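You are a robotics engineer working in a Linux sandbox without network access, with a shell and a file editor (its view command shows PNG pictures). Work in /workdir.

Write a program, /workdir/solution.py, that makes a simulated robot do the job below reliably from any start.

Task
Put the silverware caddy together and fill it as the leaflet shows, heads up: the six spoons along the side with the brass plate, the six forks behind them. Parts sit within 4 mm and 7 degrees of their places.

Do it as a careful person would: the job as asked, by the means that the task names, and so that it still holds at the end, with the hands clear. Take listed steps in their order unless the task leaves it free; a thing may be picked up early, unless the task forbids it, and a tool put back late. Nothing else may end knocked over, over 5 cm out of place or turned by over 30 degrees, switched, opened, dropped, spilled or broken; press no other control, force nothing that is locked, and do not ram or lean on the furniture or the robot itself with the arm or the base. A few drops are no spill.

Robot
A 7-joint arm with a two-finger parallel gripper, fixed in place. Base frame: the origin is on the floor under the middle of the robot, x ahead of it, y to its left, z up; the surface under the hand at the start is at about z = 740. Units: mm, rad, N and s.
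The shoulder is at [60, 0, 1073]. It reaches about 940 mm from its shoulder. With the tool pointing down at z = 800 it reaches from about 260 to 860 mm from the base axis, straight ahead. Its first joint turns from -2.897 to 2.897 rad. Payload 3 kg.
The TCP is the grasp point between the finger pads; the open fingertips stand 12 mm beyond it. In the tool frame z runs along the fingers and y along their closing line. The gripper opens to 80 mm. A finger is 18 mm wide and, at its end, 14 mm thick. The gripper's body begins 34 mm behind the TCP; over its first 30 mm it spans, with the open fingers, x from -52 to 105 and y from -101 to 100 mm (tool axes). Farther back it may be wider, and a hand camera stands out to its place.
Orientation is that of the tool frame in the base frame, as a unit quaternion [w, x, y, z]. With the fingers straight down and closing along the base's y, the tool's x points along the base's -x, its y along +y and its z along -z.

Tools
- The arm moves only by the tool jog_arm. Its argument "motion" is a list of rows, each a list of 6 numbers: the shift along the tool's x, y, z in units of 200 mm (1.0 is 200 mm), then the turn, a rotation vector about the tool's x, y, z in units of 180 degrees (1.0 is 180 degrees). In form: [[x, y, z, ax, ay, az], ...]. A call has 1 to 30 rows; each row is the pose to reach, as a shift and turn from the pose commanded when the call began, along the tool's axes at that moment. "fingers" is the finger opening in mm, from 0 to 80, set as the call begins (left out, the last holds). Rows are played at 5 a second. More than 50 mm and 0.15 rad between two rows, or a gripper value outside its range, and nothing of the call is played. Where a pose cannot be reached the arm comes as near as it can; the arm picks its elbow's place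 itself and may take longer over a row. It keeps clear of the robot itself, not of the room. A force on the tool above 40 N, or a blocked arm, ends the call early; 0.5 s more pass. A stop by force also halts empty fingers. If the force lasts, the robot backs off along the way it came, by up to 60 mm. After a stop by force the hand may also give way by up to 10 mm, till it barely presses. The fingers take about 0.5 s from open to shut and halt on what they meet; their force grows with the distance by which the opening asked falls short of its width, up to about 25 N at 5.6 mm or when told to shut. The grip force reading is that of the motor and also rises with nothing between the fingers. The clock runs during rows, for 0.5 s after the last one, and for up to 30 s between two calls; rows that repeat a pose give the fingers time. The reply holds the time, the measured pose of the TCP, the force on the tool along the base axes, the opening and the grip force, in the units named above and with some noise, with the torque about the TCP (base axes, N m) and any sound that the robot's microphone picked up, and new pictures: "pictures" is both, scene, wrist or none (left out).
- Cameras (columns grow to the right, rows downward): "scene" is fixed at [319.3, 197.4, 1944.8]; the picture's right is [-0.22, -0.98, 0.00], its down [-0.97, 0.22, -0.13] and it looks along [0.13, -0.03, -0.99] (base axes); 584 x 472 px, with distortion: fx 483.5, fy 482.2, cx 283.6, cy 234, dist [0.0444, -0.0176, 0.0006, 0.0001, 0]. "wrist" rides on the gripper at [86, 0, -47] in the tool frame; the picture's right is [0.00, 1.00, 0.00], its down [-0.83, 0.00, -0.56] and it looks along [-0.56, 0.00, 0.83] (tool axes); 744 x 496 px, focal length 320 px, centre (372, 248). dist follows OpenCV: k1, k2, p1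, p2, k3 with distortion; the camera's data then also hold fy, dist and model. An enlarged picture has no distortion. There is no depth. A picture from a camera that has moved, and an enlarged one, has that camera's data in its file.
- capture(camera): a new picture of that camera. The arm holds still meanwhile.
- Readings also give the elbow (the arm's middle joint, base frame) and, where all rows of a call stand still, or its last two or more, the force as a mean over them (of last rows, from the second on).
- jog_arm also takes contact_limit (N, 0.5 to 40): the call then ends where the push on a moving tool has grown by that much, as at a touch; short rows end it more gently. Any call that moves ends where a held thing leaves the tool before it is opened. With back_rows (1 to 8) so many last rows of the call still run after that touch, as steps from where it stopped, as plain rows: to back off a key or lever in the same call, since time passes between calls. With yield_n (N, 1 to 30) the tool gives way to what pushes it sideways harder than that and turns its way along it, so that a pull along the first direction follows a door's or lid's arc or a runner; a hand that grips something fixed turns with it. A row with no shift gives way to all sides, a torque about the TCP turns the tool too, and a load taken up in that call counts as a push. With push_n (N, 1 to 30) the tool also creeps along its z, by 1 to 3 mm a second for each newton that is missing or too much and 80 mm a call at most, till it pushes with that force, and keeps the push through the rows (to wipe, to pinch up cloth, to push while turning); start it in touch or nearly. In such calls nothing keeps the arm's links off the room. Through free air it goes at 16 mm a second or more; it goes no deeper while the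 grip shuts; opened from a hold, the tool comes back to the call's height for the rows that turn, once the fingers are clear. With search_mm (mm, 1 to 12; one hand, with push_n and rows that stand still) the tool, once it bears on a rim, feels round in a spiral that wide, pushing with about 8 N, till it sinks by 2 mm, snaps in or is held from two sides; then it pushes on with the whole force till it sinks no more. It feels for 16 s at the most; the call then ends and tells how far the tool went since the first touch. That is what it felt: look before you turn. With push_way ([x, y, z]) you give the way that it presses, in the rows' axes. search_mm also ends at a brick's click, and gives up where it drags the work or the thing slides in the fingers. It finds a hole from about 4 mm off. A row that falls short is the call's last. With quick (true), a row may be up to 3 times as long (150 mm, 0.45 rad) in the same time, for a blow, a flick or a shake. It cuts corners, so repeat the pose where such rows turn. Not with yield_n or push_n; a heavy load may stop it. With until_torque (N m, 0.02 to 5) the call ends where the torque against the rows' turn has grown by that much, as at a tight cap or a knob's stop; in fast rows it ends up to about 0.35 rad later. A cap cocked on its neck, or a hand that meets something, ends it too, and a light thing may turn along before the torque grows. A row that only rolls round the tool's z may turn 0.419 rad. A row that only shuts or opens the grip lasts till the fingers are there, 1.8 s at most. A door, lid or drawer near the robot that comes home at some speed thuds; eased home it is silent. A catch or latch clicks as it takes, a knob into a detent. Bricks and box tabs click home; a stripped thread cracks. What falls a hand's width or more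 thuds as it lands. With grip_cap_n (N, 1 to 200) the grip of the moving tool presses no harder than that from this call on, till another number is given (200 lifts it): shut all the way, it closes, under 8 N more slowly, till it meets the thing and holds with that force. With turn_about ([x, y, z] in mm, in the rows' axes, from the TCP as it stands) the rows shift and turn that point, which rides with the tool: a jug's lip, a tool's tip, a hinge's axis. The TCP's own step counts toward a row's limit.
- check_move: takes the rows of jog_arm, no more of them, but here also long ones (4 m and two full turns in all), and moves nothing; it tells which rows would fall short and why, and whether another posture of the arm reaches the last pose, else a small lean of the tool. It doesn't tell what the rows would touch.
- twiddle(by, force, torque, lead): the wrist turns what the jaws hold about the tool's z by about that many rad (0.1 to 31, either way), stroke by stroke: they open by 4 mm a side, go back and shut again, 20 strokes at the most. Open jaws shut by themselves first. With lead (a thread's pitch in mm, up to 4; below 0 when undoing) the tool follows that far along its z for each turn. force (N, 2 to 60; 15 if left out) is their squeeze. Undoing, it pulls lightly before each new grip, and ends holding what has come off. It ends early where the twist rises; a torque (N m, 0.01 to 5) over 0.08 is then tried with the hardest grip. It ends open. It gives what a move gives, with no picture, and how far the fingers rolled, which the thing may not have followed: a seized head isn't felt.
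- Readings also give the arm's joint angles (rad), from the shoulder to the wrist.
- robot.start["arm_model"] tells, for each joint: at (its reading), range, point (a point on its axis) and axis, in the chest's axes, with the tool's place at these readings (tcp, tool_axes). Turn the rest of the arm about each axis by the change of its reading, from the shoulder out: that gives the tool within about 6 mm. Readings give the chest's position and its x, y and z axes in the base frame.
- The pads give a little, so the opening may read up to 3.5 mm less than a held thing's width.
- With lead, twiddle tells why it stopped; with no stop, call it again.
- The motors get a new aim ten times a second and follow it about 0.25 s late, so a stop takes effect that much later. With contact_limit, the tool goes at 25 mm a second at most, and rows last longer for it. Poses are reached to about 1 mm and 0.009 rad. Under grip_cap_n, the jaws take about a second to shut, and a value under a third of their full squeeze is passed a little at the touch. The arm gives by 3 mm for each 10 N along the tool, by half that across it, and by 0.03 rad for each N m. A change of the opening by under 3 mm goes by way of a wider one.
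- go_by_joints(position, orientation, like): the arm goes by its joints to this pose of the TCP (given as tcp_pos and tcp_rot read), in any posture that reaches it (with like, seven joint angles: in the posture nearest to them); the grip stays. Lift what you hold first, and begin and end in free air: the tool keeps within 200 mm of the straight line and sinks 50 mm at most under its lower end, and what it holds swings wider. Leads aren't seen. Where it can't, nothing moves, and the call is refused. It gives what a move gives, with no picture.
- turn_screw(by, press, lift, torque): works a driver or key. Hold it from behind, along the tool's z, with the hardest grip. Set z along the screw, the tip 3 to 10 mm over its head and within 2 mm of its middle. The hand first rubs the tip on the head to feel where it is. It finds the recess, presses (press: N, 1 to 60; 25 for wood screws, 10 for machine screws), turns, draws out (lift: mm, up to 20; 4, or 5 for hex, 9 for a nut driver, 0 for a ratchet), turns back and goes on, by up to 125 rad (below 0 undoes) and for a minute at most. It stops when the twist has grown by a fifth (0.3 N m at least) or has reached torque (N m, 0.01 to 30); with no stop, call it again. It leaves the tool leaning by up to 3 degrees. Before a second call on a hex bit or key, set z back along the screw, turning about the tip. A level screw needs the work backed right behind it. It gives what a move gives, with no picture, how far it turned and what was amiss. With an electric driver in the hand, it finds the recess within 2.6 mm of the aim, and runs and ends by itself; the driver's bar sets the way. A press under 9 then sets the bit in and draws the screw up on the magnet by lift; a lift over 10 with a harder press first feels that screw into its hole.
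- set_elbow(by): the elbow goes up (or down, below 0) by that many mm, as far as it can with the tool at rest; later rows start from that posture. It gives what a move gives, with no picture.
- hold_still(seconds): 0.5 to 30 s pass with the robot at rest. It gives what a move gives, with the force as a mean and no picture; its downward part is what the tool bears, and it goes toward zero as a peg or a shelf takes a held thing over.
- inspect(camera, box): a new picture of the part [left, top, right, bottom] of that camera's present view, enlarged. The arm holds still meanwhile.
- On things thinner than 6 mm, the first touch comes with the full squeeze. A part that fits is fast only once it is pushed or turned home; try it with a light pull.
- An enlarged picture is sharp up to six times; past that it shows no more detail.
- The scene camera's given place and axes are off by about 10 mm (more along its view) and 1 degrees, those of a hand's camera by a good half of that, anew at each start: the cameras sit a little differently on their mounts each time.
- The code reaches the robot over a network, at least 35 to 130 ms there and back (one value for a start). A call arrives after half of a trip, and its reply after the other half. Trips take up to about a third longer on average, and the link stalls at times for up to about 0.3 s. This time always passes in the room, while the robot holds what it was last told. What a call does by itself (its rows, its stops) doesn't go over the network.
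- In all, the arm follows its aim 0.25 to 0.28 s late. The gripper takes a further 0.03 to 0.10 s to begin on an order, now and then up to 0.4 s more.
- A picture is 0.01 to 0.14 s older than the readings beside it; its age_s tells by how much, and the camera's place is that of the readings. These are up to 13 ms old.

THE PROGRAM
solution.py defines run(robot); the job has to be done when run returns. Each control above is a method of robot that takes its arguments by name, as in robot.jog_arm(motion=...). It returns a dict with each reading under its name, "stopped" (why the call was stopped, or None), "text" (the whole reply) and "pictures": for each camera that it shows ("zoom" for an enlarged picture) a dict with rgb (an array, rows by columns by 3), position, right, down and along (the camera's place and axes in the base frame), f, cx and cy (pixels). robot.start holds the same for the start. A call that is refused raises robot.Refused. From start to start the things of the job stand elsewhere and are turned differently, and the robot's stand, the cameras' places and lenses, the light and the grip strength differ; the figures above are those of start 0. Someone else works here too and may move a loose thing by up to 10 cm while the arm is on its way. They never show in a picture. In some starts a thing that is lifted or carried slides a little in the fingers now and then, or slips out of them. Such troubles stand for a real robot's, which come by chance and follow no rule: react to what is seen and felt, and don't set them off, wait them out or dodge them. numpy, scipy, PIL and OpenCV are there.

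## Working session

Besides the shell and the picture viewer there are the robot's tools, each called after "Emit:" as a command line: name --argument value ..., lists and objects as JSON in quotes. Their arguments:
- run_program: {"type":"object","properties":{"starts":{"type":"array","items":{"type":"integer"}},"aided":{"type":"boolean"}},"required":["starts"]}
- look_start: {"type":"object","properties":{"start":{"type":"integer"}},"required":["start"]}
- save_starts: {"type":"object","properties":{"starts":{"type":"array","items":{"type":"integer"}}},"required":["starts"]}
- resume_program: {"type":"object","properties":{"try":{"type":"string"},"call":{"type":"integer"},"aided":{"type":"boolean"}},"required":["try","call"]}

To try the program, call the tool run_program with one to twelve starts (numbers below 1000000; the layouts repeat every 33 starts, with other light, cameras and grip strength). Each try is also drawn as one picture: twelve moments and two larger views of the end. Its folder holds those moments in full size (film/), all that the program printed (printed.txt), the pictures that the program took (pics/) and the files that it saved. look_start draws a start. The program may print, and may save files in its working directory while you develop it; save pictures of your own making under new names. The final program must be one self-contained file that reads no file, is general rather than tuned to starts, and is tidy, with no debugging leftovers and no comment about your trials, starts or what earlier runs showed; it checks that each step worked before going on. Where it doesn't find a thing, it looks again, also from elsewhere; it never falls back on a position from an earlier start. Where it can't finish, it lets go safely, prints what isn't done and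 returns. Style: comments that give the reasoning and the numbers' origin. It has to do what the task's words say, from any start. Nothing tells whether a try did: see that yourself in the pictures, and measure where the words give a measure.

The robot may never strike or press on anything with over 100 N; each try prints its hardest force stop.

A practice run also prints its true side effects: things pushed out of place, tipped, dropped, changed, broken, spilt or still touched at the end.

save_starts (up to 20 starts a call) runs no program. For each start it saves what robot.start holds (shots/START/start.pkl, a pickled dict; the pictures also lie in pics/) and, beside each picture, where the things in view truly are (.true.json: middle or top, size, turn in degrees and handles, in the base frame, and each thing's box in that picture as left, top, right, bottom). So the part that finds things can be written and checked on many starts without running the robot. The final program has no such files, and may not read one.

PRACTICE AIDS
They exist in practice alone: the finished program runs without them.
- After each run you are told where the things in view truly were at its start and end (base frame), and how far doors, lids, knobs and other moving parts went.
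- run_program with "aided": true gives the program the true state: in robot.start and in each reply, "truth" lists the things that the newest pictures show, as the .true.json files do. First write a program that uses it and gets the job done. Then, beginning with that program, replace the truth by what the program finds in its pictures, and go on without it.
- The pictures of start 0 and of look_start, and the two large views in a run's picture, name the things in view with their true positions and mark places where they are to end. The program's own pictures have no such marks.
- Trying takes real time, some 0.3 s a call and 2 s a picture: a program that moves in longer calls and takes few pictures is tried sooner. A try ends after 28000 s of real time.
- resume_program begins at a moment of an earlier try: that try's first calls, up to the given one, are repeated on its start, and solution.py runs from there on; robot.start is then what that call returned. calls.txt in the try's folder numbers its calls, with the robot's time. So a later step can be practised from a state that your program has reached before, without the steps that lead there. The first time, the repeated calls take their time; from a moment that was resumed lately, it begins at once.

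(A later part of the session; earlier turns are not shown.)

Emit:
run_program --starts '[0]' --aided true

```text
start 0: the program ran to its end; ended at 36 s after 21 calls; force stops 0; side effects: none; picture: runs/004_start0/film.png
truly, at the start (base frame, mm): slate caddy base middle [610.0, 129.0, 753.0], turned -89.0 degrees; pine tree end middle [462.0, 239.0, 813.0], turned -109.0 degrees; pine tree end middle [461.0, 51.0, 813.0], turned -100.0 degrees; caddy rail middle [597.0, 332.0, 746.0], turned 0.0 degrees; caddy rail middle [576.0, -80.0, 746.0], turned 2.0 degrees; bistro fork middle [540.0, 383.0, 747.0], turned -91.0 degrees; bistro fork middle [541.0, 435.0, 747.0], turned -89.0 degrees; bistro fork middle [547.0, 478.0, 747.0], turned -90.0 degrees; bistro fork middle [535.0, 520.0, 747.0], turned -92.0 degrees; bistro fork middle [526.0, 569.0, 747.0], turned -89.0 degrees; bistro fork middle [662.0, 651.0, 747.0], turned -84.0 degrees; bistro spoon middle [532.0, -151.0, 747.0], turned -92.0 degrees; bistro spoon middle [538.0, -193.0, 747.0], turned -89.0 degrees; bistro spoon middle [544.0, -242.0, 747.0], turned -90.0 degrees; bistro spoon middle [526.0, -291.0, 747.0], turned -90.0 degrees; bistro spoon middle [538.0, -334.0, 747.0], turned -89.0 degrees
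truly, at the end (base frame, mm): slate caddy base middle [610.0, 129.0, 753.0], turned -89.0 degrees; pine tree end middle [462.0, 239.0, 813.0], turned -109.0 degrees; pine tree end middle [461.0, 51.0, 813.0], turned -100.0 degrees; caddy rail middle [597.0, 332.0, 746.0], turned 0.0 degrees; caddy rail middle [576.0, -80.0, 746.0], turned 2.0 degrees; bistro fork middle [540.0, 383.0, 747.0], turned -91.0 degrees; bistro fork middle [541.0, 435.0, 747.0], turned -89.0 degrees; bistro fork middle [547.0, 478.0, 747.0], turned -90.0 degrees; bistro fork middle [535.0, 520.0, 747.0], turned -92.0 degrees; bistro fork middle [526.0, 569.0, 747.0], turned -89.0 degrees; bistro fork middle [662.0, 651.0, 747.0], turned -84.0 degrees; bistro spoon middle [532.0, -151.0, 747.0], turned -92.0 degrees; bistro spoon middle [538.0, -193.0, 747.0], turned -89.0 degrees; bistro spoon middle [544.0, -242.0, 747.0], turned -90.0 degrees; bistro spoon middle [526.0, -291.0, 747.0], turned -90.0 degrees; bistro spoon middle [538.0, -334.0, 747.0], turned -89.0 degrees
n: [-0.1, 0.1, 1073.2]
chest axes: [[1.0, -0.0001, 0.0], [0.0001, 1.0, -0.0001], [0.0, 0.0001, 1.0]]
want [540, -220, 900]
time: 24.9
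tcp_pos: [539.3, -219.9, 899.9]
tcp_rot: [-0.001, 0.0, 1.0, -0.001]
contact_force: [0.1, 0.1, 1.0]
mean force: [-0.09, 0.13, 0.25]
torque: [0.03, -0.02, -0.02]
width: 80.3
grip_force: 0.0
joint angles: [-1.185, 0.278, 0.747, 2.292, -0.311, 0.667, -0.211]
elbow: [165.8, -112.2, 1359.4]
joints allow a turn about the tool's z of: [2.443, -3.84]
chest position: [-0.2, 0.1, 1073.2]
chest axes: [[1.0, 0.0, 0.0], [0.0, 1.0, 0.0], [0.0, 0.0, 1.0]]
want [540, -220, 900]
time: 28.7
tcp_pos: [540.4, -129.7, 900.4]
tcp_rot: [-0.002, 0.708, 0.707, 0.001]
contact_force: [-0.5, 0.6, -0.2]
mean force: [-0.1, 0.02, -0.22]
torque: [0.02, 0.0, -0.01]
width: 80.3
grip_force: 0.0
joint angles: [-0.878, 0.161, 0.604, 2.4, -0.152, 0.616, 1.415]
elbow: [169.8, -59.3, 1375.6]
joints allow a turn about the tool's z of: [0.698, -5.585]
chest position: [-0.1, 0.1, 1073.2]
chest axes: [[1.0, 0.0, 0.0], [0.0, 1.0, 0.0], [0.0, 0.0, 1.0]]
want [540, -130, 900]
time: 30.2
tcp_pos: [540.8, -131.0, 799.1]
tcp_rot: [0.094, 0.701, 0.701, -0.092]
contact_force: [-0.1, 0.6, 0.2]
mean force: [0.09, -0.39, 0.08]
torque: [-0.04, -0.01, 0.03]
width: 80.3
grip_force: 0.0
joint angles: [-0.538, 0.407, 0.257, 2.356, -0.883, 0.461, 2.077]
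elbow: [240.7, -81.1, 1332.2]
joints allow a turn about the tool's z of: [0.0, -5.934]
chest position: [-0.1, 0.1, 1073.2]
chest axes: [[1.0, 0.0, 0.0], [0.0, 1.0, 0.0], [0.0, 0.0, 1.0]]
want [540, -130, 800]
time: 32.0
tcp_pos: [540.9, -129.1, 950.1]
tcp_rot: [0.0, 0.708, 0.707, -0.001]
contact_force: [0.1, -1.0, 0.2]
mean force: [-0.53, 0.17, 0.69]
torque: [0.01, 0.0, 0.05]
width: 80.3
grip_force: 0.0
joint angles: [-0.791, 0.033, 0.527, 2.379, -0.028, 0.737, 1.33]
elbow: [147.4, -25.6, 1387.2]
joints allow a turn about the tool's z of: [0.698, -4.887]
chest position: [-0.1, 0.1, 1073.2]
chest axes: [[1.0, 0.0, 0.0], [0.0, 1.0, 0.0], [0.0, 0.0, 1.0]]
want [540, -130, 950]
time: 35.8
tcp_pos: [539.5, -101.2, 1000.6]
tcp_rot: [0.0, 0.001, 1.0, 0.0]
contact_force: [0.2, 0.3, -0.5]
mean force: [-0.51, 0.03, 0.22]
torque: [-0.03, 0.01, 0.03]
width: 80.3
grip_force: 0.0
joint angles: [-0.691, -0.091, 0.48, 2.36, 0.054, 0.864, -0.246]
elbow: [117.9, 2.8, 1393.3]
joints allow a turn about the tool's z of: [2.269, -3.316]
chest position: [-0.1, 0.1, 1073.2]
chest axes: [[1.0, 0.0, 0.0], [0.0, 1.0, 0.0], [0.0, 0.0, 1.0]]
want [540, -100, 1000]
```

```bash
cd /workdir && ls runs/004_start0/pics/*.png; python3 -c "
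from PIL import Image
import glob
fs=sorted(glob.glob('runs/004_start0/pics/*zoom.png'))
ims=[Image.open(f) for f in fs]
print([i.size for i in ims])
W=Image.new('RGB',(1500,1100))
for k,i in enumerate(ims[:4]):
    W.paste(i.rotate(180),((k%2)*750,(k//2)*550))
W.save('dev/m.png')
"; cat runs/004_start0/pics/*zoom.json
```

```text
runs/004_start0/pics/000_scene.png
runs/004_start0/pics/000_wrist.png
runs/004_start0/pics/001_wrist.png
runs/004_start0/pics/002_zoom.png
runs/004_start0/pics/003_zoom.png
runs/004_start0/pics/004_zoom.png
runs/004_start0/pics/005_wrist.png
runs/004_start0/pics/006_zoom.png
runs/004_start0/pics/010_wrist.png
runs/004_start0/pics/011_wrist.png
runs/004_start0/pics/015_wrist.png
runs/004_start0/pics/017_wrist.png
runs/004_start0/pics/018_zoom.png
runs/004_start0/pics/019_wrist.png
runs/004_start0/pics/023_wrist.png
[(744, 496), (744, 496), (744, 496), (744, 496), (744, 496)]
{"position": [544.8, 148.4, 1022.8], "right": [-0.0058, 1.0, 0.0031], "down": [0.6545, 0.0014, 0.756], "along": [0.756, 0.0065, -0.6545], "f": 1135.1, "cx": 449.9, "cy": 170.1, "age_s": 0.111}{"position": [544.9, 148.4, 1022.7], "right": [-0.0058, 1.0, 0.0032], "down": [0.6546, 0.0014, 0.756], "along": [0.7559, 0.0065, -0.6545], "f": 1191.9, "cx": -104.2, "cy": 110.4, "age_s": 0.125}{"position": [544.9, 148.3, 1022.7], "right": [-0.0058, 1.0, 0.0032], "down": [0.6545, 0.0013, 0.756], "along": [0.756, 0.0065, -0.6545], "f": 1059.5, "cx": 461.3, "cy": -271.1, "age_s": 0.115}{"position": [544.4, 218.5, 1024.9], "right": [0.006, 1.0, 0.0016], "down": [0.6489, -0.0051, 0.7609], "along": [0.7609, -0.0035, -0.6489], "f": 1036.4, "cx": 329.9, "cy": -259.9, "age_s": 0.111}{"position": [557.0, 130.3, 1048.1], "right": [-0.0016, 1.0, -0.0038], "down": [1.0, 0.0016, 0.0003], "along": [0.0003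, -0.0038, -1.0], "f": 794.6, "cx": 625.0, "cy": 119.0, "age_s": 0.11}
```

View /workdir/dev/m.png

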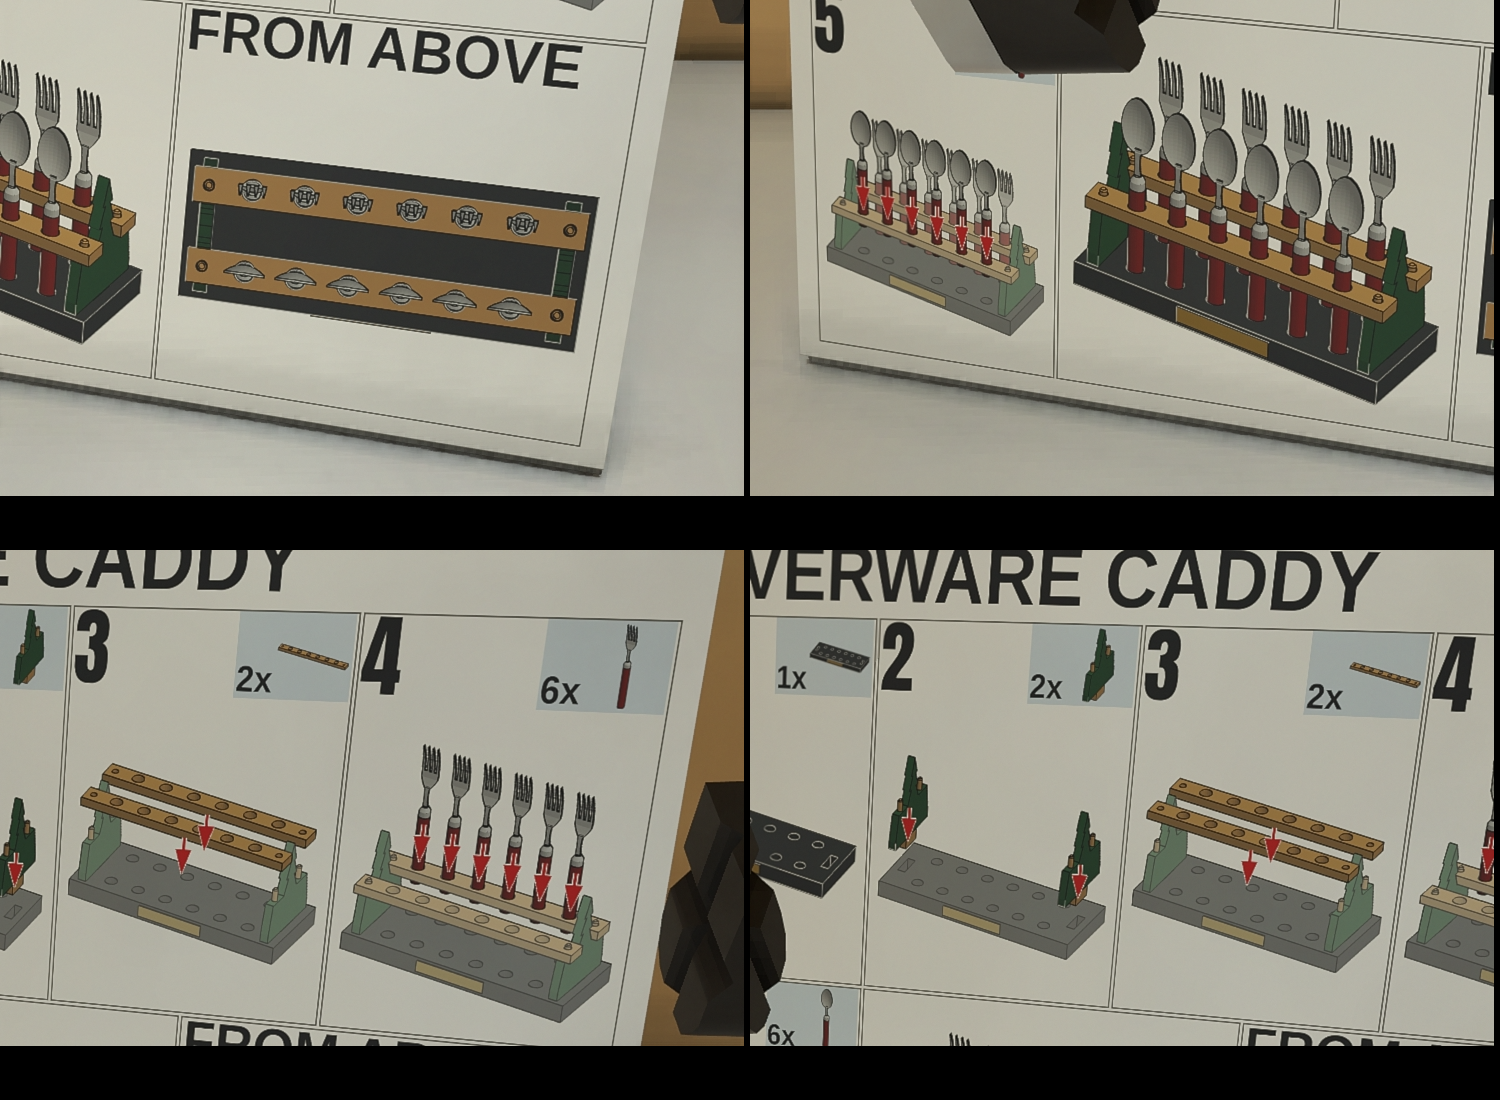

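```bash
cd /workdir && python3 -c "
from PIL import Image
fs=['010_wrist','011_wrist','015_wrist','017_wrist','018_zoom','019_wrist','023_wrist']
W=Image.new('RGB',(1490,1990))
for k,f in enumerate(fs):
    W.paste(Image.open('runs/004_start0/pics/'+f+'.png').rotate(180),((k%2)*745,(k//2)*497))
W.paste(Image.open('runs/004_start0/pics/002_zoom.png').rotate(180).crop((180,130,430,330)).resize((620,496),Image.LANCZOS),(745,497*3))
W.save('dev/m.png')
"
```

```text
(no output)
```

View /workdir/dev/m.png

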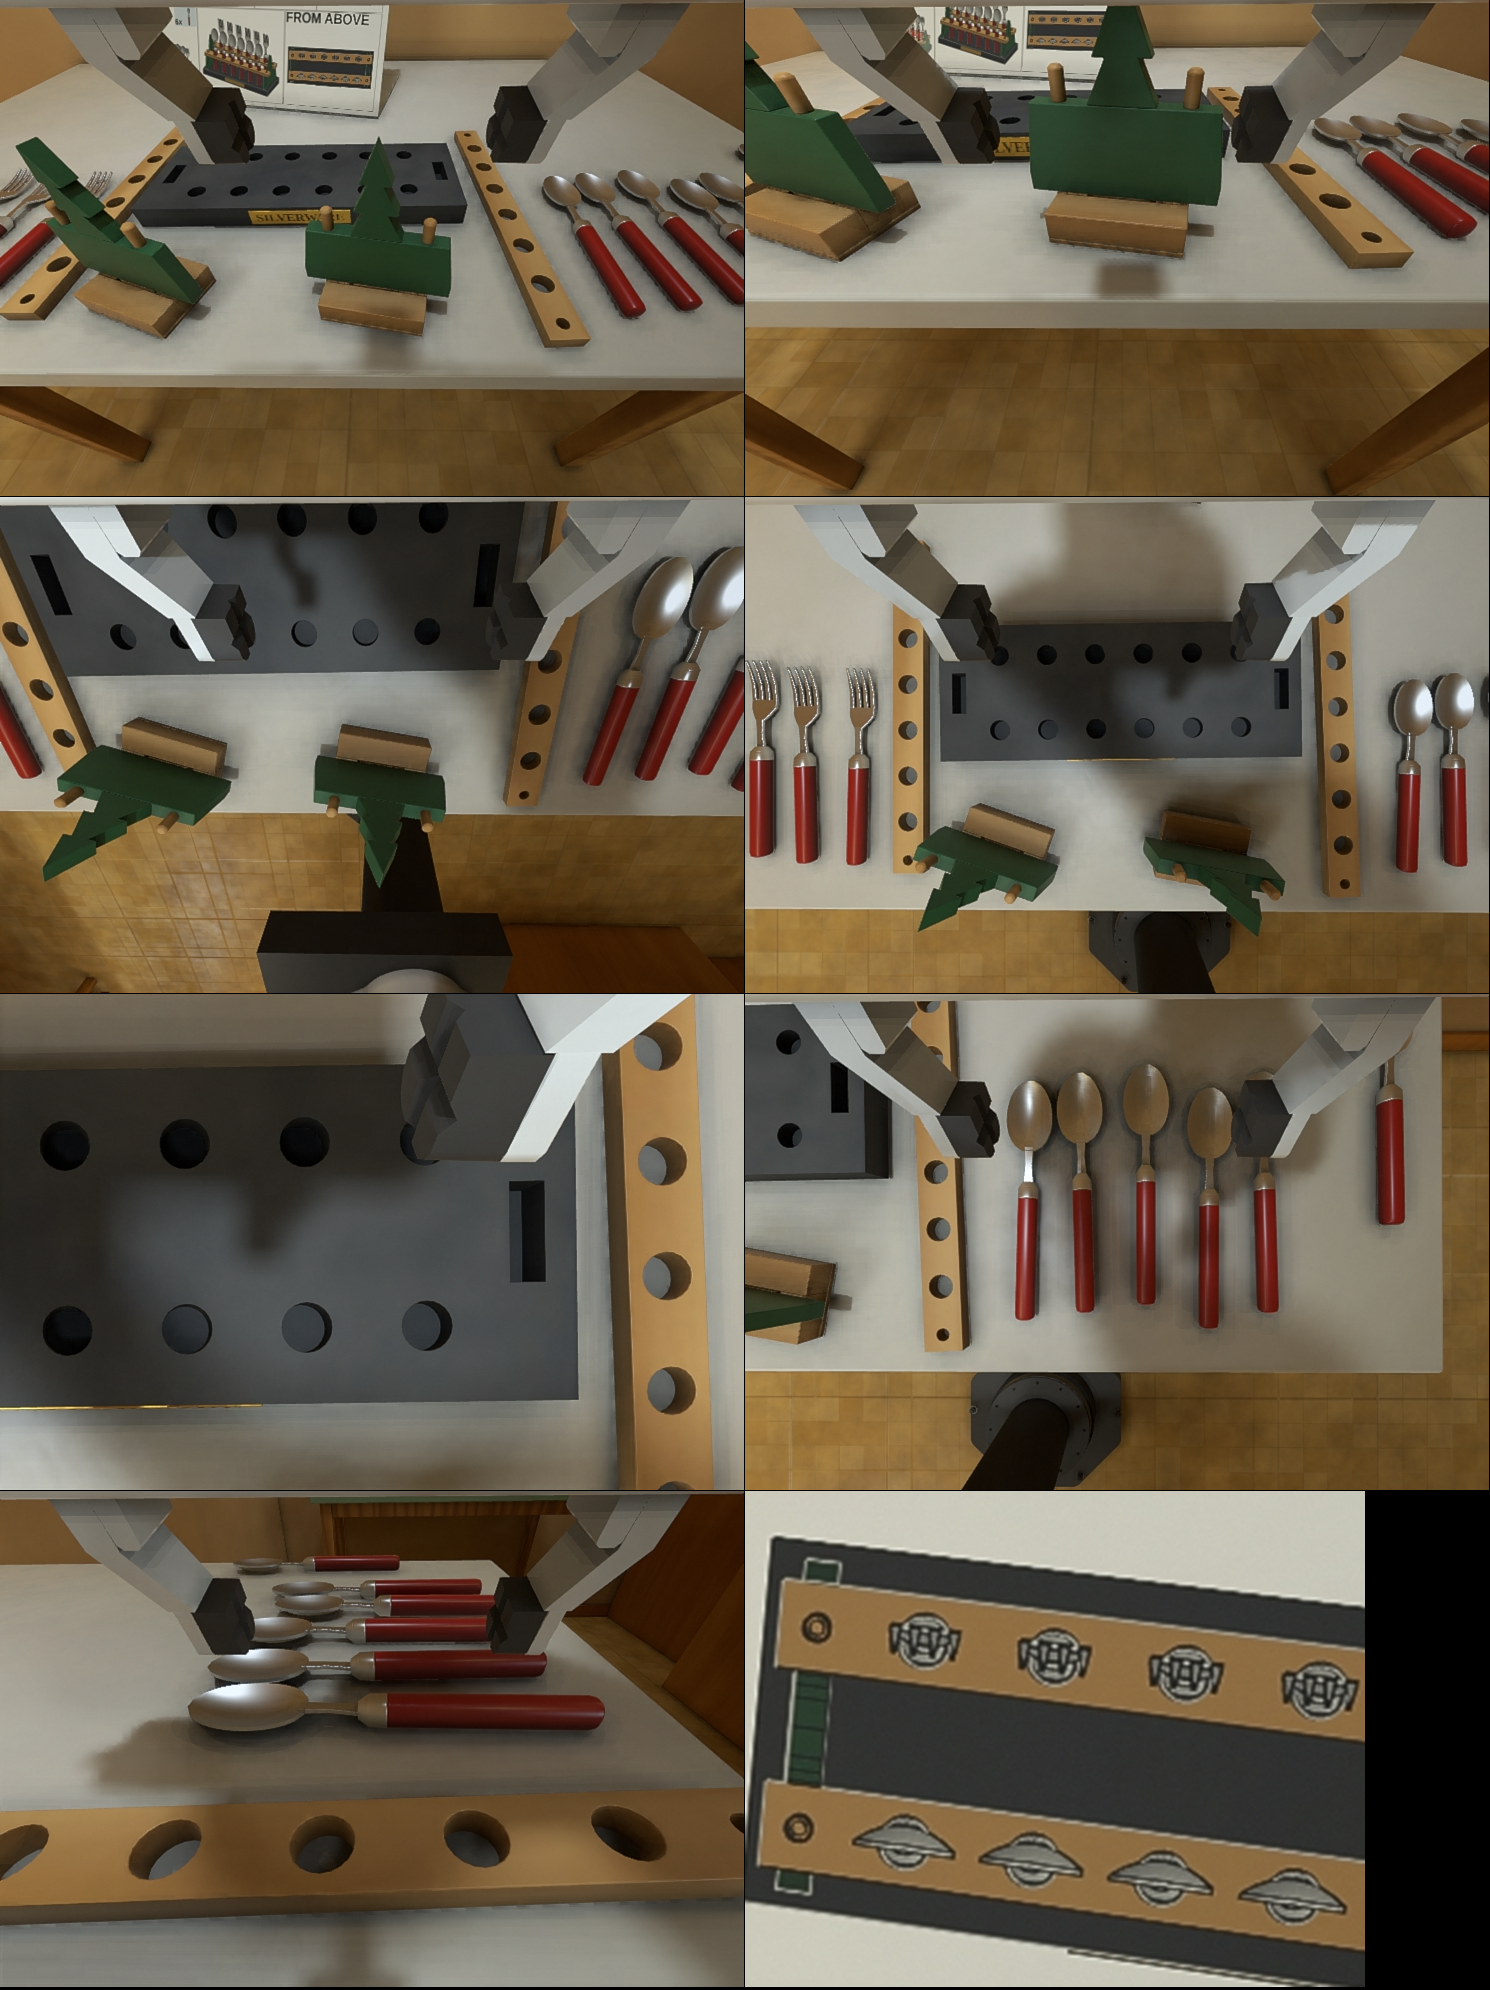

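```bash
cd /workdir && cat > dev/xlib.py <<'E'
import numpy as np, pickle, time
from scipy.spatial.transform import Rotation as Rot
np.set_printoptions(precision=2,suppress=True,linewidth=160)
def pose(r):
    w,x,y,z=r['tcp_rot']; return np.array(r['tcp_pos'],float), Rot.from_quat([x,y,z,w]).as_matrix()
def down(yaw,pitch=0):
    # yaw: direction in which camera looks; pitch>0: fingers lean toward that direction
    R0=np.array([[-1,0,0],[0,1,0],[0,0,-1.]])
    return Rot.from_euler('z',yaw,degrees=True).as_matrix()@Rot.from_euler('y',-pitch,degrees=True).as_matrix()@R0
class A:
    def __init__(s,robot): s.r=robot; s.last=robot.start; s.log=[robot.start]; s.v=True
    def rec(s,r,tag=''):
        s.log.append(r)
        if 'tcp_pos' in r:
            s.last=r
            if s.v: print(len(s.log)-1,tag,'t',r['time'],r['tcp_pos'],r['tcp_rot'],'F',r.get('mean force',r['contact_force']),'T',r['torque'],'w',r['width'],'g',r['grip_force'],r['stopped'] or '',[k for k in r if k not in KNOWN] or '', r.get('sound',''))
        return r
    def go(s,p,R=None,step=40,hold=2,**kw):
        p0,R0=pose(s.last)
        if R is None: R=R0
        d=R0.T@(np.array(p)-p0); rv=Rot.from_matrix(R0.T@R).as_rotvec()
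        n=int(max(np.linalg.norm(d)/step,np.linalg.norm(rv)/0.12))+1
        rows=[list(d*k/n/200)+list(rv*k/n/np.pi) for k in range(1,n+1)]
        rows+= [rows[-1]]*hold
        return s.rec(s.r.jog_arm(motion=rows[:30],**kw),'go %s'%np.round(p,1))
    def fine(s,p,R,n=2,**kw):
        for i in range(n): s.go(p,R,**(kw if i==n-1 else {}))
    def grip(s,w,n=3,**kw):
        return s.rec(s.r.jog_arm(motion=[[0]*6]*n,fingers=w,**kw),'grip %s %s'%(w,kw))
    def look(s,cam='wrist'): return s.rec(s.r.jog_arm(motion=[[0]*6],pictures=cam),'look')
    def zoom(s,cam,box): return s.rec(s.r.inspect(camera=cam,box=[int(b) for b in box]))
    def truth(s,name,near,rad=150):
        for t in s.log[-1].get('truth',{}).get('things',[]) if isinstance(s.log[-1].get('truth'),dict) else s.log[-1].get('truth',[]):
            if name in t['name'] and np.linalg.norm(np.array(t['centre'])-near)<rad: print('   truth',{k:v for k,v in t.items() if k!='box'})
    def save(s): pickle.dump(s.log,open('log.pkl','wb'))
KNOWN={'stopped','text','time','tcp_pos','tcp_rot','contact_force','mean force','torque','width','grip_force','joint angles','elbow',"joints allow a turn about the tool's z of",'chest position','chest axes','pictures','truth'}
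E
cat > dev/x1.py <<'E'
def run(robot):
    a=A(robot)
    a.go([600,569,950],down(0),fingers=36)
    a.fine([600,570,800],down(0),4,pictures='wrist')
    a.fine([600,570,754],down(0),2,pictures='wrist')
    a.grip(0,pictures='wrist'); a.truth('fork',[526,569,747],30)
    a.go([600,570,790],down(0),step=10,pictures='wrist'); a.truth('fork',[526,569,770],40)
    a.go([560,570,950],down(0),step=20,pictures='both'); a.truth('fork',[560,569,930],120)
    for c in (10,5,3,2,1):
        a.grip(0,n=8,grip_cap_n=c,pictures='wrist'); a.truth('fork',[560,569,930],120)
    a.grip(0,n=8,grip_cap_n=200,pictures='both'); a.truth('fork',[560,569,930],120)
    a.save()
E
cat dev/xlib.py dev/x1.py > solution.py
```

```text
(no output)
```

Emit:
run_program --starts '[0]' --aided true

```text
start 0: the program ran to its end; ended at 31 s after 16 calls; force stops 0; side effects: none; picture: runs/005_start0/film.png
truly, at the start (base frame, mm): slate caddy base middle [610.0, 129.0, 753.0], turned -89.0 degrees; pine tree end middle [462.0, 239.0, 813.0], turned -109.0 degrees; pine tree end middle [461.0, 51.0, 813.0], turned -100.0 degrees; caddy rail middle [597.0, 332.0, 746.0], turned 0.0 degrees; caddy rail middle [576.0, -80.0, 746.0], turned 2.0 degrees; bistro fork middle [540.0, 383.0, 747.0], turned -91.0 degrees; bistro fork middle [541.0, 435.0, 747.0], turned -89.0 degrees; bistro fork middle [547.0, 478.0, 747.0], turned -90.0 degrees; bistro fork middle [535.0, 520.0, 747.0], turned -92.0 degrees; bistro fork middle [526.0, 569.0, 747.0], turned -89.0 degrees; bistro fork middle [662.0, 651.0, 747.0], turned -84.0 degrees; bistro spoon middle [532.0, -151.0, 747.0], turned -92.0 degrees; bistro spoon middle [538.0, -193.0, 747.0], turned -89.0 degrees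; bistro spoon middle [544.0, -242.0, 747.0], turned -90.0 degrees; bistro spoon middle [526.0, -291.0, 747.0], turned -90.0 degrees; bistro spoon middle [538.0, -334.0, 747.0], turned -89.0 degrees
truly, at the end (base frame, mm): slate caddy base middle [610.0, 129.0, 753.0], turned -89.0 degrees; pine tree end middle [462.0, 239.0, 813.0], turned -109.0 degrees; pine tree end middle [461.0, 51.0, 813.0], turned -100.0 degrees; caddy rail middle [597.0, 332.0, 746.0], turned 0.0 degrees; caddy rail middle [576.0, -80.0, 746.0], turned 2.0 degrees; bistro fork middle [540.0, 383.0, 747.0], turned -91.0 degrees; bistro fork middle [541.0, 435.0, 747.0], turned -89.0 degrees; bistro fork middle [547.0, 477.0, 747.0], turned -92.0 degrees; bistro fork middle [533.0, 519.0, 747.0], turned -104.0 degrees; bistro fork middle [669.0, 536.0, 747.0], turned 57.0 degrees; bistro fork middle [662.0, 651.0, 747.0], turned -84.0 degrees; bistro spoon middle [532.0, -151.0, 747.0], turned -92.0 degrees; bistro spoon middle [538.0, -193.0, 747.0], turned -89.0 degrees; bistro spoon middle [544.0, -242.0, 747.0], turned -90.0 degrees; bistro spoon middle [526.0, -291.0, 747.0], turned -90.0 degrees; bistro spoon middle [538.0, -334.0, 747.0], turned -89.0 degrees
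.002, 1.0, 0.002] F [0.06, 0.15, -0.4] T [-0.01, 0.01, 0.0] w 36.5 g 0.1   
7 go [600 570 754] t 12.3 [600.4, 571.0, 754.1] [0.001, -0.002, 1.0, -0.004] F [0.17, -0.17, 0.19] T [0.05, 0.01, -0.01] w 36.5 g 0.2   
8 grip 0 {'pictures': 'wrist'} t 13.7 [600.4, 571.0, 754.1] [0.001, -0.002, 1.0, -0.004] F [-0.01, 0.08, -0.17] T [0.01, 0.02, 0.01] w 22.8 g 25.0   
   truth {'name': 'bistro fork', 'centre': [526.0, 569.0, 747.0], 'size': [24.0, 15.0, 190.0], 'yaw': -89.0, 'tilt': 90, 'foot_top_z': [740.0, 755.0]}
9 go [600 570 790] t 15.5 [599.3, 569.4, 790.8] [-0.001, 0.003, 1.0, 0.0] F [-0.26, -0.07, -0.4] T [-0.01, -0.02, 0.0] w 22.8 g 25.1   
   truth {'name': 'bistro fork', 'centre': [525.0, 569.0, 784.0], 'size': [24.0, 15.0, 190.0], 'yaw': -89.0, 'tilt': 90, 'foot_top_z': [777.0, 792.0]}
10 go [560 570 950] t 18.3 [561.8, 567.8, 949.5] [0.001, -0.002, 1.0, 0.001] F [0.01, -0.22, -0.31] T [-0.01, -0.02, 0.01] w 22.8 g 24.6   
   truth {'name': 'bistro fork', 'centre': [488.0, 566.0, 943.0], 'size': [24.0, 15.0, 190.0], 'yaw': -89.0, 'tilt': 90, 'foot_top_z': [935.0, 951.0]}
11 grip 0 {'grip_cap_n': 10, 'pictures': 'wrist'} t 20.5 [561.9, 567.8, 949.4] [0.001, -0.002, 1.0, 0.001] F [0.1, 0.18, -0.19] T [0.02, -0.02, 0.02] w 23.0 g 10.5   
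   truth {'name': 'bistro fork', 'centre': [488.0, 566.0, 943.0], 'size': [24.0, 15.0, 190.0], 'yaw': -89.0, 'tilt': 90, 'foot_top_z': [935.0, 950.0]}
12 grip 0 {'grip_cap_n': 5, 'pictures': 'wrist'} t 22.0 [561.9, 567.9, 949.6] [0.001, -0.002, 1.0, 0.001] F [0.13, 0.25, -0.43] T [-0.01, -0.04, 0.03] w 11.9 g 0.1 stopped in row 5: the held thing left the tool; the commanded pose is now the measured one ['stopped in row 5'] 
   truth {'name': 'bistro fork', 'centre': [583.0, 548.0, 830.0], 'size': [24.0, 15.0, 190.0], 'yaw': -107.0, 'tilt': 22, 'foot_top_z': [738.0, 922.0]}
13 grip 0 {'grip_cap_n': 3, 'pictures': 'wrist'} t 24.2 [561.8, 567.9, 949.6] [0.001, -0.002, 1.0, 0.001] F [0.13, 0.05, -0.07] T [0.04, 0.0, 0.02] w 0.5 g 0.0   
14 grip 0 {'grip_cap_n': 2, 'pictures': 'wrist'} t 26.4 [561.9, 567.9, 949.6] [0.001, -0.002, 1.0, 0.001] F [-0.15, -0.08, 0.03] T [0.0, -0.02, 0.01] w 0.5 g 0.0   
15 grip 0 {'grip_cap_n': 1, 'pictures': 'wrist'} t 28.6 [561.9, 567.9, 949.6] [0.001, -0.002, 1.0, 0.001] F [0.01, -0.01, -0.15] T [-0.03, -0.02, -0.02] w 0.5 g 0.1   
16 grip 0 {'grip_cap_n': 200, 'pictures': 'both'} t 30.8 [561.9, 567.9, 949.6] [0.001, -0.002, 1.0, 0.001] F [-0.07, 0.11, -0.05] T [0.01, 0.0, 0.04] w 0.5 g 0.1
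```

```bash
cd /workdir; cat $(ls -d runs/* | tail -1)/printed.txt
```

```text
1 go [600 569 950] t 4.4 [599.6, 567.6, 950.0] [0.001, 0.001, 1.0, 0.001] F [0.26, 0.42, 0.18] T [-0.02, 0.01, -0.01] w 36.5 g 0.1   
2 go [600 570 800] t 6.2 [600.2, 571.1, 798.1] [-0.002, -0.002, 1.0, -0.001] F [0.35, 0.22, -0.24] T [0.01, -0.02, 0.01] w 36.5 g 0.0   
3 go [600 570 800] t 7.4 [599.6, 570.1, 800.7] [-0.002, -0.002, 1.0, -0.001] F [-0.07, -0.18, -0.49] T [0.01, 0.02, 0.01] w 36.5 g 0.0   
4 go [600 570 800] t 8.6 [599.5, 570.0, 800.7] [0.003, 0.002, 1.0, 0.002] F [-0.23, 0.14, -0.15] T [0.03, 0.0, -0.01] w 36.5 g 0.0   
5 go [600 570 800] t 9.7 [599.5, 570.1, 799.8] [0.003, 0.003, 1.0, -0.002] F [-0.02, -0.31, 0.23] T [-0.01, 0.0, 0.0] w 36.5 g 0.1   
6 go [600 570 754] t 11.1 [599.4, 569.4, 754.3] [-0.003, -0.002, 1.0, 0.002] F [0.06, 0.15, -0.4] T [-0.01, 0.01, 0.0] w 36.5 g 0.1   
7 go [600 570 754] t 12.3 [600.4, 571.0, 754.1] [0.001, -0.002, 1.0, -0.004] F [0.17, -0.17, 0.19] T [0.05, 0.01, -0.01] w 36.5 g 0.2   
8 grip 0 {'pictures': 'wrist'} t 13.7 [600.4, 571.0, 754.1] [0.001, -0.002, 1.0, -0.004] F [-0.01, 0.08, -0.17] T [0.01, 0.02, 0.01] w 22.8 g 25.0   
   truth {'name': 'bistro fork', 'centre': [526.0, 569.0, 747.0], 'size': [24.0, 15.0, 190.0], 'yaw': -89.0, 'tilt': 90, 'foot_top_z': [740.0, 755.0]}
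9 go [600 570 790] t 15.5 [599.3, 569.4, 790.8] [-0.001, 0.003, 1.0, 0.0] F [-0.26, -0.07, -0.4] T [-0.01, -0.02, 0.0] w 22.8 g 25.1   
   truth {'name': 'bistro fork', 'centre': [525.0, 569.0, 784.0], 'size': [24.0, 15.0, 190.0], 'yaw': -89.0, 'tilt': 90, 'foot_top_z': [777.0, 792.0]}
10 go [560 570 950] t 18.3 [561.8, 567.8, 949.5] [0.001, -0.002, 1.0, 0.001] F [0.01, -0.22, -0.31] T [-0.01, -0.02, 0.01] w 22.8 g 24.6   
   truth {'name': 'bistro fork', 'centre': [488.0, 566.0, 943.0], 'size': [24.0, 15.0, 190.0], 'yaw': -89.0, 'tilt': 90, 'foot_top_z': [935.0, 951.0]}
11 grip 0 {'grip_cap_n': 10, 'pictures': 'wrist'} t 20.5 [561.9, 567.8, 949.4] [0.001, -0.002, 1.0, 0.001] F [0.1, 0.18, -0.19] T [0.02, -0.02, 0.02] w 23.0 g 10.5   
   truth {'name': 'bistro fork', 'centre': [488.0, 566.0, 943.0], 'size': [24.0, 15.0, 190.0], 'yaw': -89.0, 'tilt': 90, 'foot_top_z': [935.0, 950.0]}
12 grip 0 {'grip_cap_n': 5, 'pictures': 'wrist'} t 22.0 [561.9, 567.9, 949.6] [0.001, -0.002, 1.0, 0.001] F [0.13, 0.25, -0.43] T [-0.01, -0.04, 0.03] w 11.9 g 0.1 stopped in row 5: the held thing left the tool; the commanded pose is now the measured one ['stopped in row 5'] 
   truth {'name': 'bistro fork', 'centre': [583.0, 548.0, 830.0], 'size': [24.0, 15.0, 190.0], 'yaw': -107.0, 'tilt': 22, 'foot_top_z': [738.0, 922.0]}
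13 grip 0 {'grip_cap_n': 3, 'pictures': 'wrist'} t 24.2 [561.8, 567.9, 949.6] [0.001, -0.002, 1.0, 0.001] F [0.13, 0.05, -0.07] T [0.04, 0.0, 0.02] w 0.5 g 0.0   
14 grip 0 {'grip_cap_n': 2, 'pictures': 'wrist'} t 26.4 [561.9, 567.9, 949.6] [0.001, -0.002, 1.0, 0.001] F [-0.15, -0.08, 0.03] T [0.0, -0.02, 0.01] w 0.5 g 0.0   
15 grip 0 {'grip_cap_n': 1, 'pictures': 'wrist'} t 28.6 [561.9, 567.9, 949.6] [0.001, -0.002, 1.0, 0.001] F [0.01, -0.01, -0.15] T [-0.03, -0.02, -0.02] w 0.5 g 0.1   
16 grip 0 {'grip_cap_n': 200, 'pictures': 'both'} t 30.8 [561.9, 567.9, 949.6] [0.001, -0.002, 1.0, 0.001] F [-0.07, 0.11, -0.05] T [0.01, 0.0, 0.04] w 0.5 g 0.1   
```

```bash
cd /workdir; cat > dev/mont.py <<'E'
import sys,glob
from PIL import Image, ImageDraw
# usage: mont.py cols scale files...
cols=int(sys.argv[1]); sc=float(sys.argv[2]); fs=sys.argv[3:]
ims=[Image.open(f).convert('RGB') for f in fs]
w=int(max(i.size[0] for i in ims)*sc); h=int(max(i.size[1] for i in ims)*sc)
W=Image.new('RGB',(w*cols,h*((len(ims)+cols-1)//cols)))
for k,(f,i) in enumerate(zip(fs,ims)):
    i=i.resize((int(i.size[0]*sc),int(i.size[1]*sc)),Image.LANCZOS)
    ImageDraw.Draw(i).text((3,3),'/'.join(f.split('/')[-3:]).replace('pics/',''),fill=(0,255,255))
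    W.paste(i,((k%cols)*w,(k//cols)*h))
W.save('/workdir/dev/m.png')
E
python3 dev/mont.py 2 1 $(ls runs/005_start0/pics/*wrist.png | sed -n '3,8p')
```

```text
(no output)
```

View /workdir/dev/m.png

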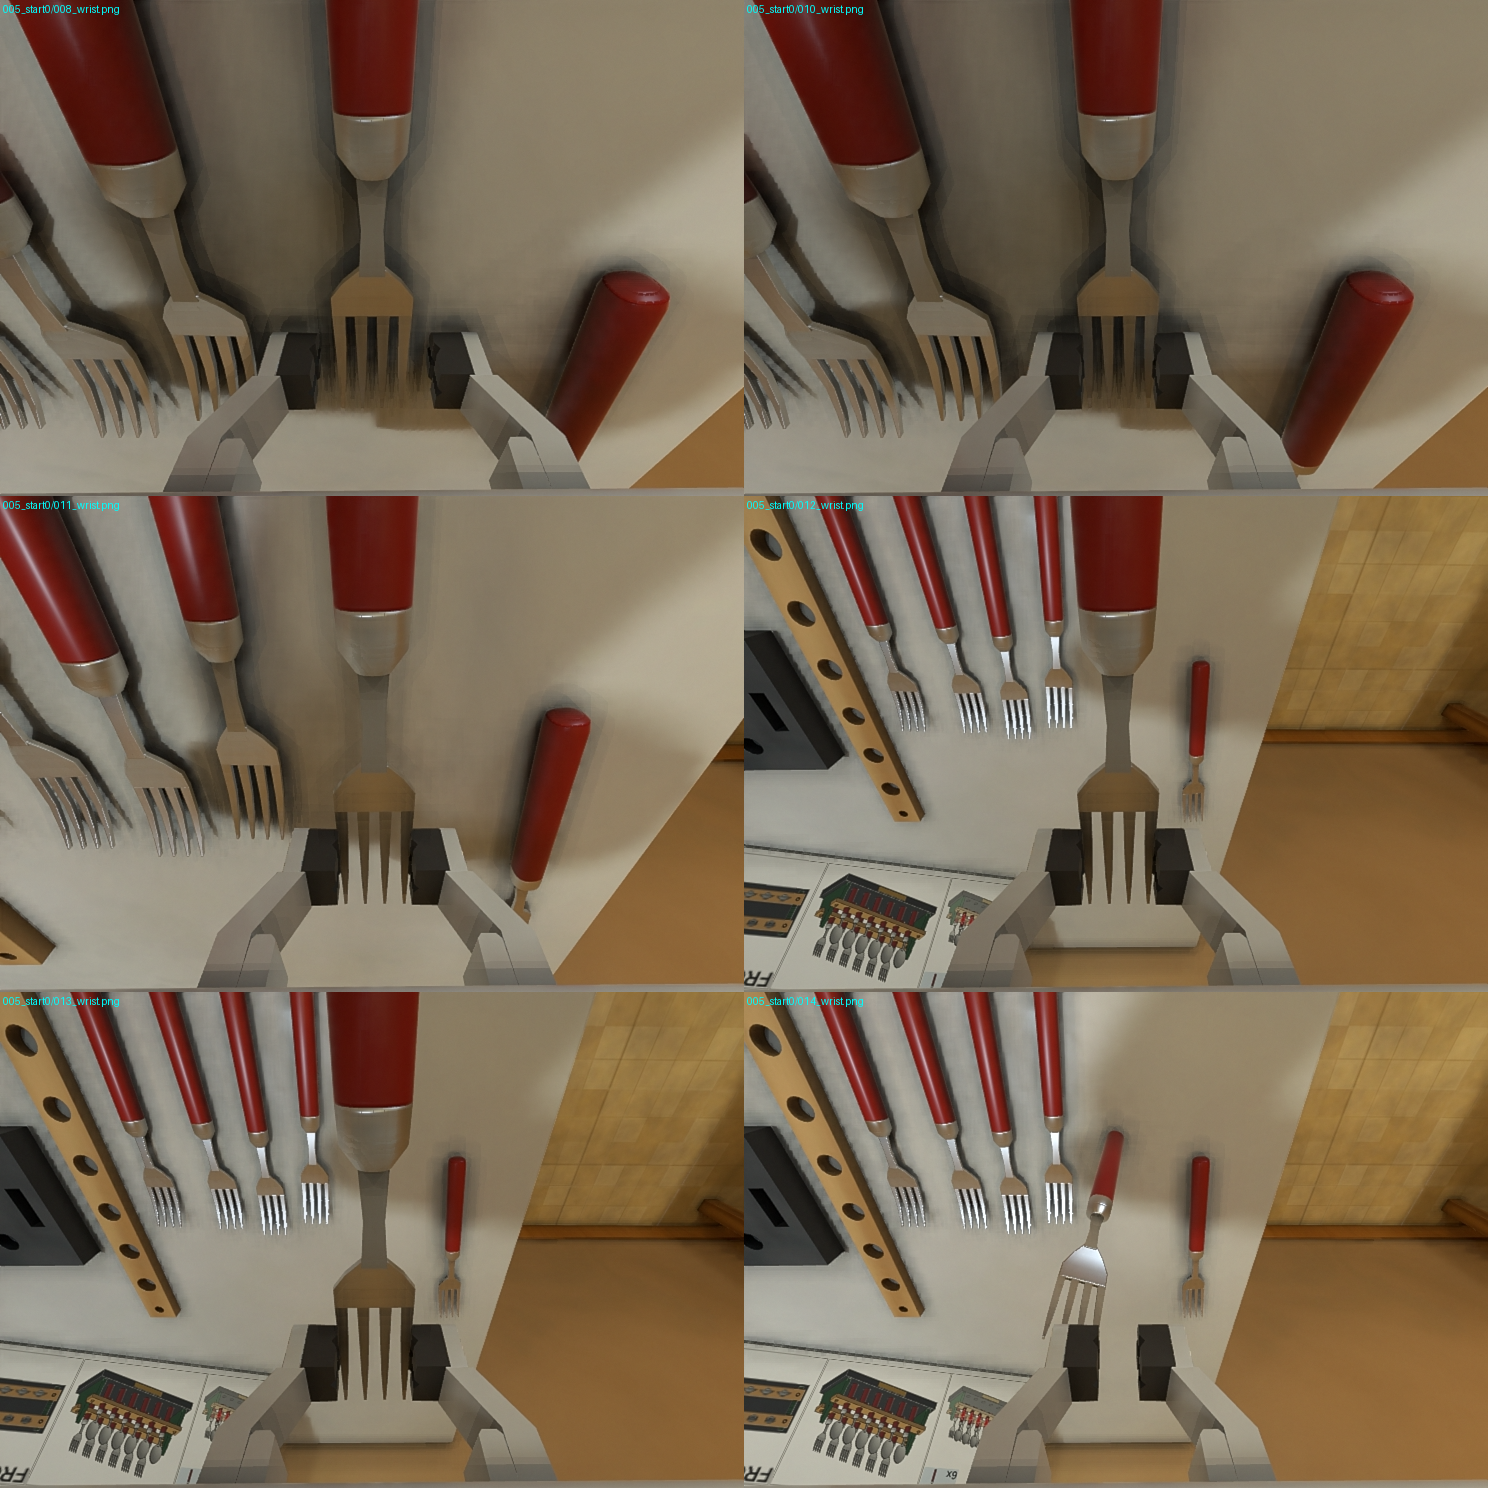

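```bash
cd /workdir && cat >> dev/xlib.py <<'E'
def path(a,pts,Rs=None,hold=2,**kw):
    p0,R0=pose(a.last); rows=[]
    for i,p in enumerate(pts):
        rv=Rot.from_matrix(R0.T@Rs[i]).as_rotvec() if Rs is not None else np.zeros(3)
        rows.append(list(R0.T@(np.array(p)-p0)/200)+list(rv/np.pi))
    rows+=[rows[-1]]*hold
    return a.rec(a.r.jog_arm(motion=rows,**kw),'path %s'%np.round(pts[-1],1))
E
cat > dev/x2.py <<'E'
def trial(a,c,name,L,w,back,cap):
    c=np.array(c,float); g=np.array([c[0]+L/2-back,c[1],753.5]); r=L-back
    a.go(g+[0,0,60],down(0),fingers=w+12)
    a.fine(g+[0,0,20],down(0),1)
    a.fine(g,down(0),2)
    a.grip(0,n=10,grip_cap_n=cap)
    end=g-[r,0,0]
    def arc(t0,t1,n,dr=0): return [end+[(r+dr*k/n)*np.cos(t),0,(r+dr*k/n)*np.sin(t)-6.5*np.sin(t)-7*np.sin(t)] for k,t in enumerate(np.radians(np.linspace(t0,t1,n+1)))][1:]
    path(a,arc(0,30,10),pictures='wrist'); a.truth(name,c,90)
    path(a,arc(30,60,10),pictures='wrist'); a.truth(name,c,140)
    path(a,arc(60,90,10),pictures='wrist'); a.truth(name,end+[0,0,95],60)
    path(a,arc(90,0,28),pictures='wrist'); a.truth(name,c,30)
    a.grip(w+12)
    a.go(g+[0,0,60],down(0))
def run(robot):
    a=A(robot)
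    a.go([600,569,950],down(0),fingers=36)
    trial(a,[526,570,747],'fork',190,24,32,3)
    trial(a,[541,435,747],'fork',190,24,32,1.5)
    a.go([600,400,1000],down(0))
    a.go([600,-242,1000],down(0))
    trial(a,[544,-242,747],'spoon',185,31,28,3)
    a.save()
E
cat dev/xlib.py dev/x2.py > solution.py
```

```text
(no output)
```

Emit:
run_program --starts '[0]' --aided true

```text
start 0: the program ran to its end; ended at 92 s after 36 calls; force stops 2, the hardest at 40 N; side effects: none; picture: runs/006_start0/film.png
truly, at the start (base frame, mm): slate caddy base middle [610.0, 129.0, 753.0], turned -89.0 degrees; pine tree end middle [462.0, 239.0, 813.0], turned -109.0 degrees; pine tree end middle [461.0, 51.0, 813.0], turned -100.0 degrees; caddy rail middle [597.0, 332.0, 746.0], turned 0.0 degrees; caddy rail middle [576.0, -80.0, 746.0], turned 2.0 degrees; bistro fork middle [540.0, 383.0, 747.0], turned -91.0 degrees; bistro fork middle [541.0, 435.0, 747.0], turned -89.0 degrees; bistro fork middle [547.0, 478.0, 747.0], turned -90.0 degrees; bistro fork middle [535.0, 520.0, 747.0], turned -92.0 degrees; bistro fork middle [526.0, 569.0, 747.0], turned -89.0 degrees; bistro fork middle [662.0, 651.0, 747.0], turned -84.0 degrees; bistro spoon middle [532.0, -151.0, 747.0], turned -92.0 degrees; bistro spoon middle [538.0, -193.0, 747.0], turned -89.0 degrees; bistro spoon middle [544.0, -242.0, 747.0], turned -90.0 degrees; bistro spoon middle [526.0, -291.0, 747.0], turned -90.0 degrees; bistro spoon middle [538.0, -334.0, 747.0], turned -89.0 degrees
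truly, at the end (base frame, mm): slate caddy base middle [610.0, 129.0, 753.0], turned -89.0 degrees; pine tree end middle [462.0, 239.0, 813.0], turned -109.0 degrees; pine tree end middle [461.0, 51.0, 813.0], turned -100.0 degrees; caddy rail middle [597.0, 332.0, 746.0], turned 0.0 degrees; caddy rail middle [576.0, -80.0, 746.0], turned 2.0 degrees; bistro fork middle [540.0, 383.0, 747.0], turned -91.0 degrees; bistro fork middle [542.0, 436.0, 747.0], turned -90.0 degrees; bistro fork middle [548.0, 480.0, 747.0], turned -92.0 degrees; bistro fork middle [535.0, 520.0, 747.0], turned -92.0 degrees; bistro fork middle [525.0, 569.0, 747.0], turned -90.0 degrees; bistro fork middle [662.0, 651.0, 747.0], turned -84.0 degrees; bistro spoon middle [532.0, -151.0, 747.0], turned -92.0 degrees; bistro spoon middle [537.0, -192.0, 748.0], turned -85.0 degrees; bistro spoon middle [544.0, -242.0, 747.0], turned -89.0 degrees; bistro spoon middle [526.0, -281.0, 748.0], turned -98.0 degrees; bistro spoon middle [538.0, -334.0, 747.0], turned -89.0 degrees
 
31 path [ 587.5 -242.   825.2] t 76.8 [587.1, -241.3, 824.1] [-0.001, -0.001, 1.0, 0.0] F [-0.25, -0.04, -0.05] T [-0.01, -0.02, 0.03] w 34.6 g 3.9  ['stops so far'] 
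   truth {'name': 'bistro spoon', 'centre': [537.0, -195.0, 748.0], 'size': [35.0, 15.0, 185.0], 'yaw': -88.0, 'tilt': 90, 'foot_top_z': [733.0, 764.0]}
   truth {'name': 'bistro spoon', 'centre': [531.0, -242.0, 788.0], 'size': [35.0, 15.0, 185.0], 'yaw': -90.0, 'tilt': 63, 'foot_top_z': [739.0, 837.0]}
   truth {'name': 'bistro spoon', 'centre': [526.0, -280.0, 748.0], 'size': [35.0, 15.0, 185.0], 'yaw': -97.0, 'tilt': 90, 'foot_top_z': [733.0, 764.0]}
32 path [ 530.  -242.   877.8] t 79.8 [529.8, -242.9, 878.0] [-0.002, -0.001, 1.0, 0.0] F [0.07, -0.11, 0.18] T [-0.02, -0.01, 0.02] w 34.6 g 3.8  ['stops so far'] 
   truth {'name': 'bistro spoon', 'centre': [532.0, -151.0, 747.0], 'size': [35.0, 15.0, 185.0], 'yaw': -92.0, 'tilt': 90, 'foot_top_z': [740.0, 755.0]}
   truth {'name': 'bistro spoon', 'centre': [537.0, -195.0, 748.0], 'size': [35.0, 15.0, 185.0], 'yaw': -88.0, 'tilt': 90, 'foot_top_z': [733.0, 764.0]}
   truth {'name': 'bistro spoon', 'centre': [495.0, -243.0, 819.0], 'size': [35.0, 15.0, 185.0], 'yaw': -90.0, 'tilt': 34, 'foot_top_z': [738.0, 900.0]}
   truth {'name': 'bistro spoon', 'centre': [526.0, -280.0, 748.0], 'size': [35.0, 15.0, 185.0], 'yaw': -97.0, 'tilt': 90, 'foot_top_z': [733.0, 764.0]}
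   truth {'name': 'bistro spoon', 'centre': [538.0, -334.0, 747.0], 'size': [35.0, 15.0, 185.0], 'yaw': -89.0, 'tilt': 90, 'foot_top_z': [740.0, 755.0]}
33 path [ 451.5 -242.   897. ] t 82.9 [451.9, -242.4, 896.4] [-0.001, -0.001, 1.0, 0.0] F [-0.06, -0.06, -0.3] T [0.0, -0.04, -0.02] w 34.6 g 3.5  ['stops so far'] 
   truth {'name': 'bistro spoon', 'centre': [422.0, -243.0, 834.0], 'size': [35.0, 15.0, 185.0], 'yaw': -90.0, 'tilt': 28, 'foot_top_z': [749.0, 919.0]}
34 path [ 608.5 -242.   753.5] t 89.5 [608.8, -240.7, 753.1] [-0.002, -0.001, 1.0, 0.0] F [-0.04, 0.3, 0.12] T [-0.01, 0.01, -0.01] w 34.6 g 3.8  ['stops so far'] 
   truth {'name': 'bistro spoon', 'centre': [544.0, -242.0, 748.0], 'size': [35.0, 15.0, 185.0], 'yaw': -89.0, 'tilt': 91, 'foot_top_z': [738.0, 757.0]}
35 grip 43 {} t 90.9 [608.8, -240.7, 753.1] [-0.001, -0.001, 1.0, 0.0] F [0.26, -0.09, -0.06] T [0.0, 0.0, -0.01] w 42.5 g 0.0  ['stops so far'] 
36 go [ 608.5 -242.   813.5] t 92.2 [607.6, -242.4, 812.3] [-0.001, -0.001, 1.0, 0.0] F [0.25, 0.04, 0.2] T [-0.01, 0.03, -0.05] w 42.5 g 0.2  ['stops so far']
```

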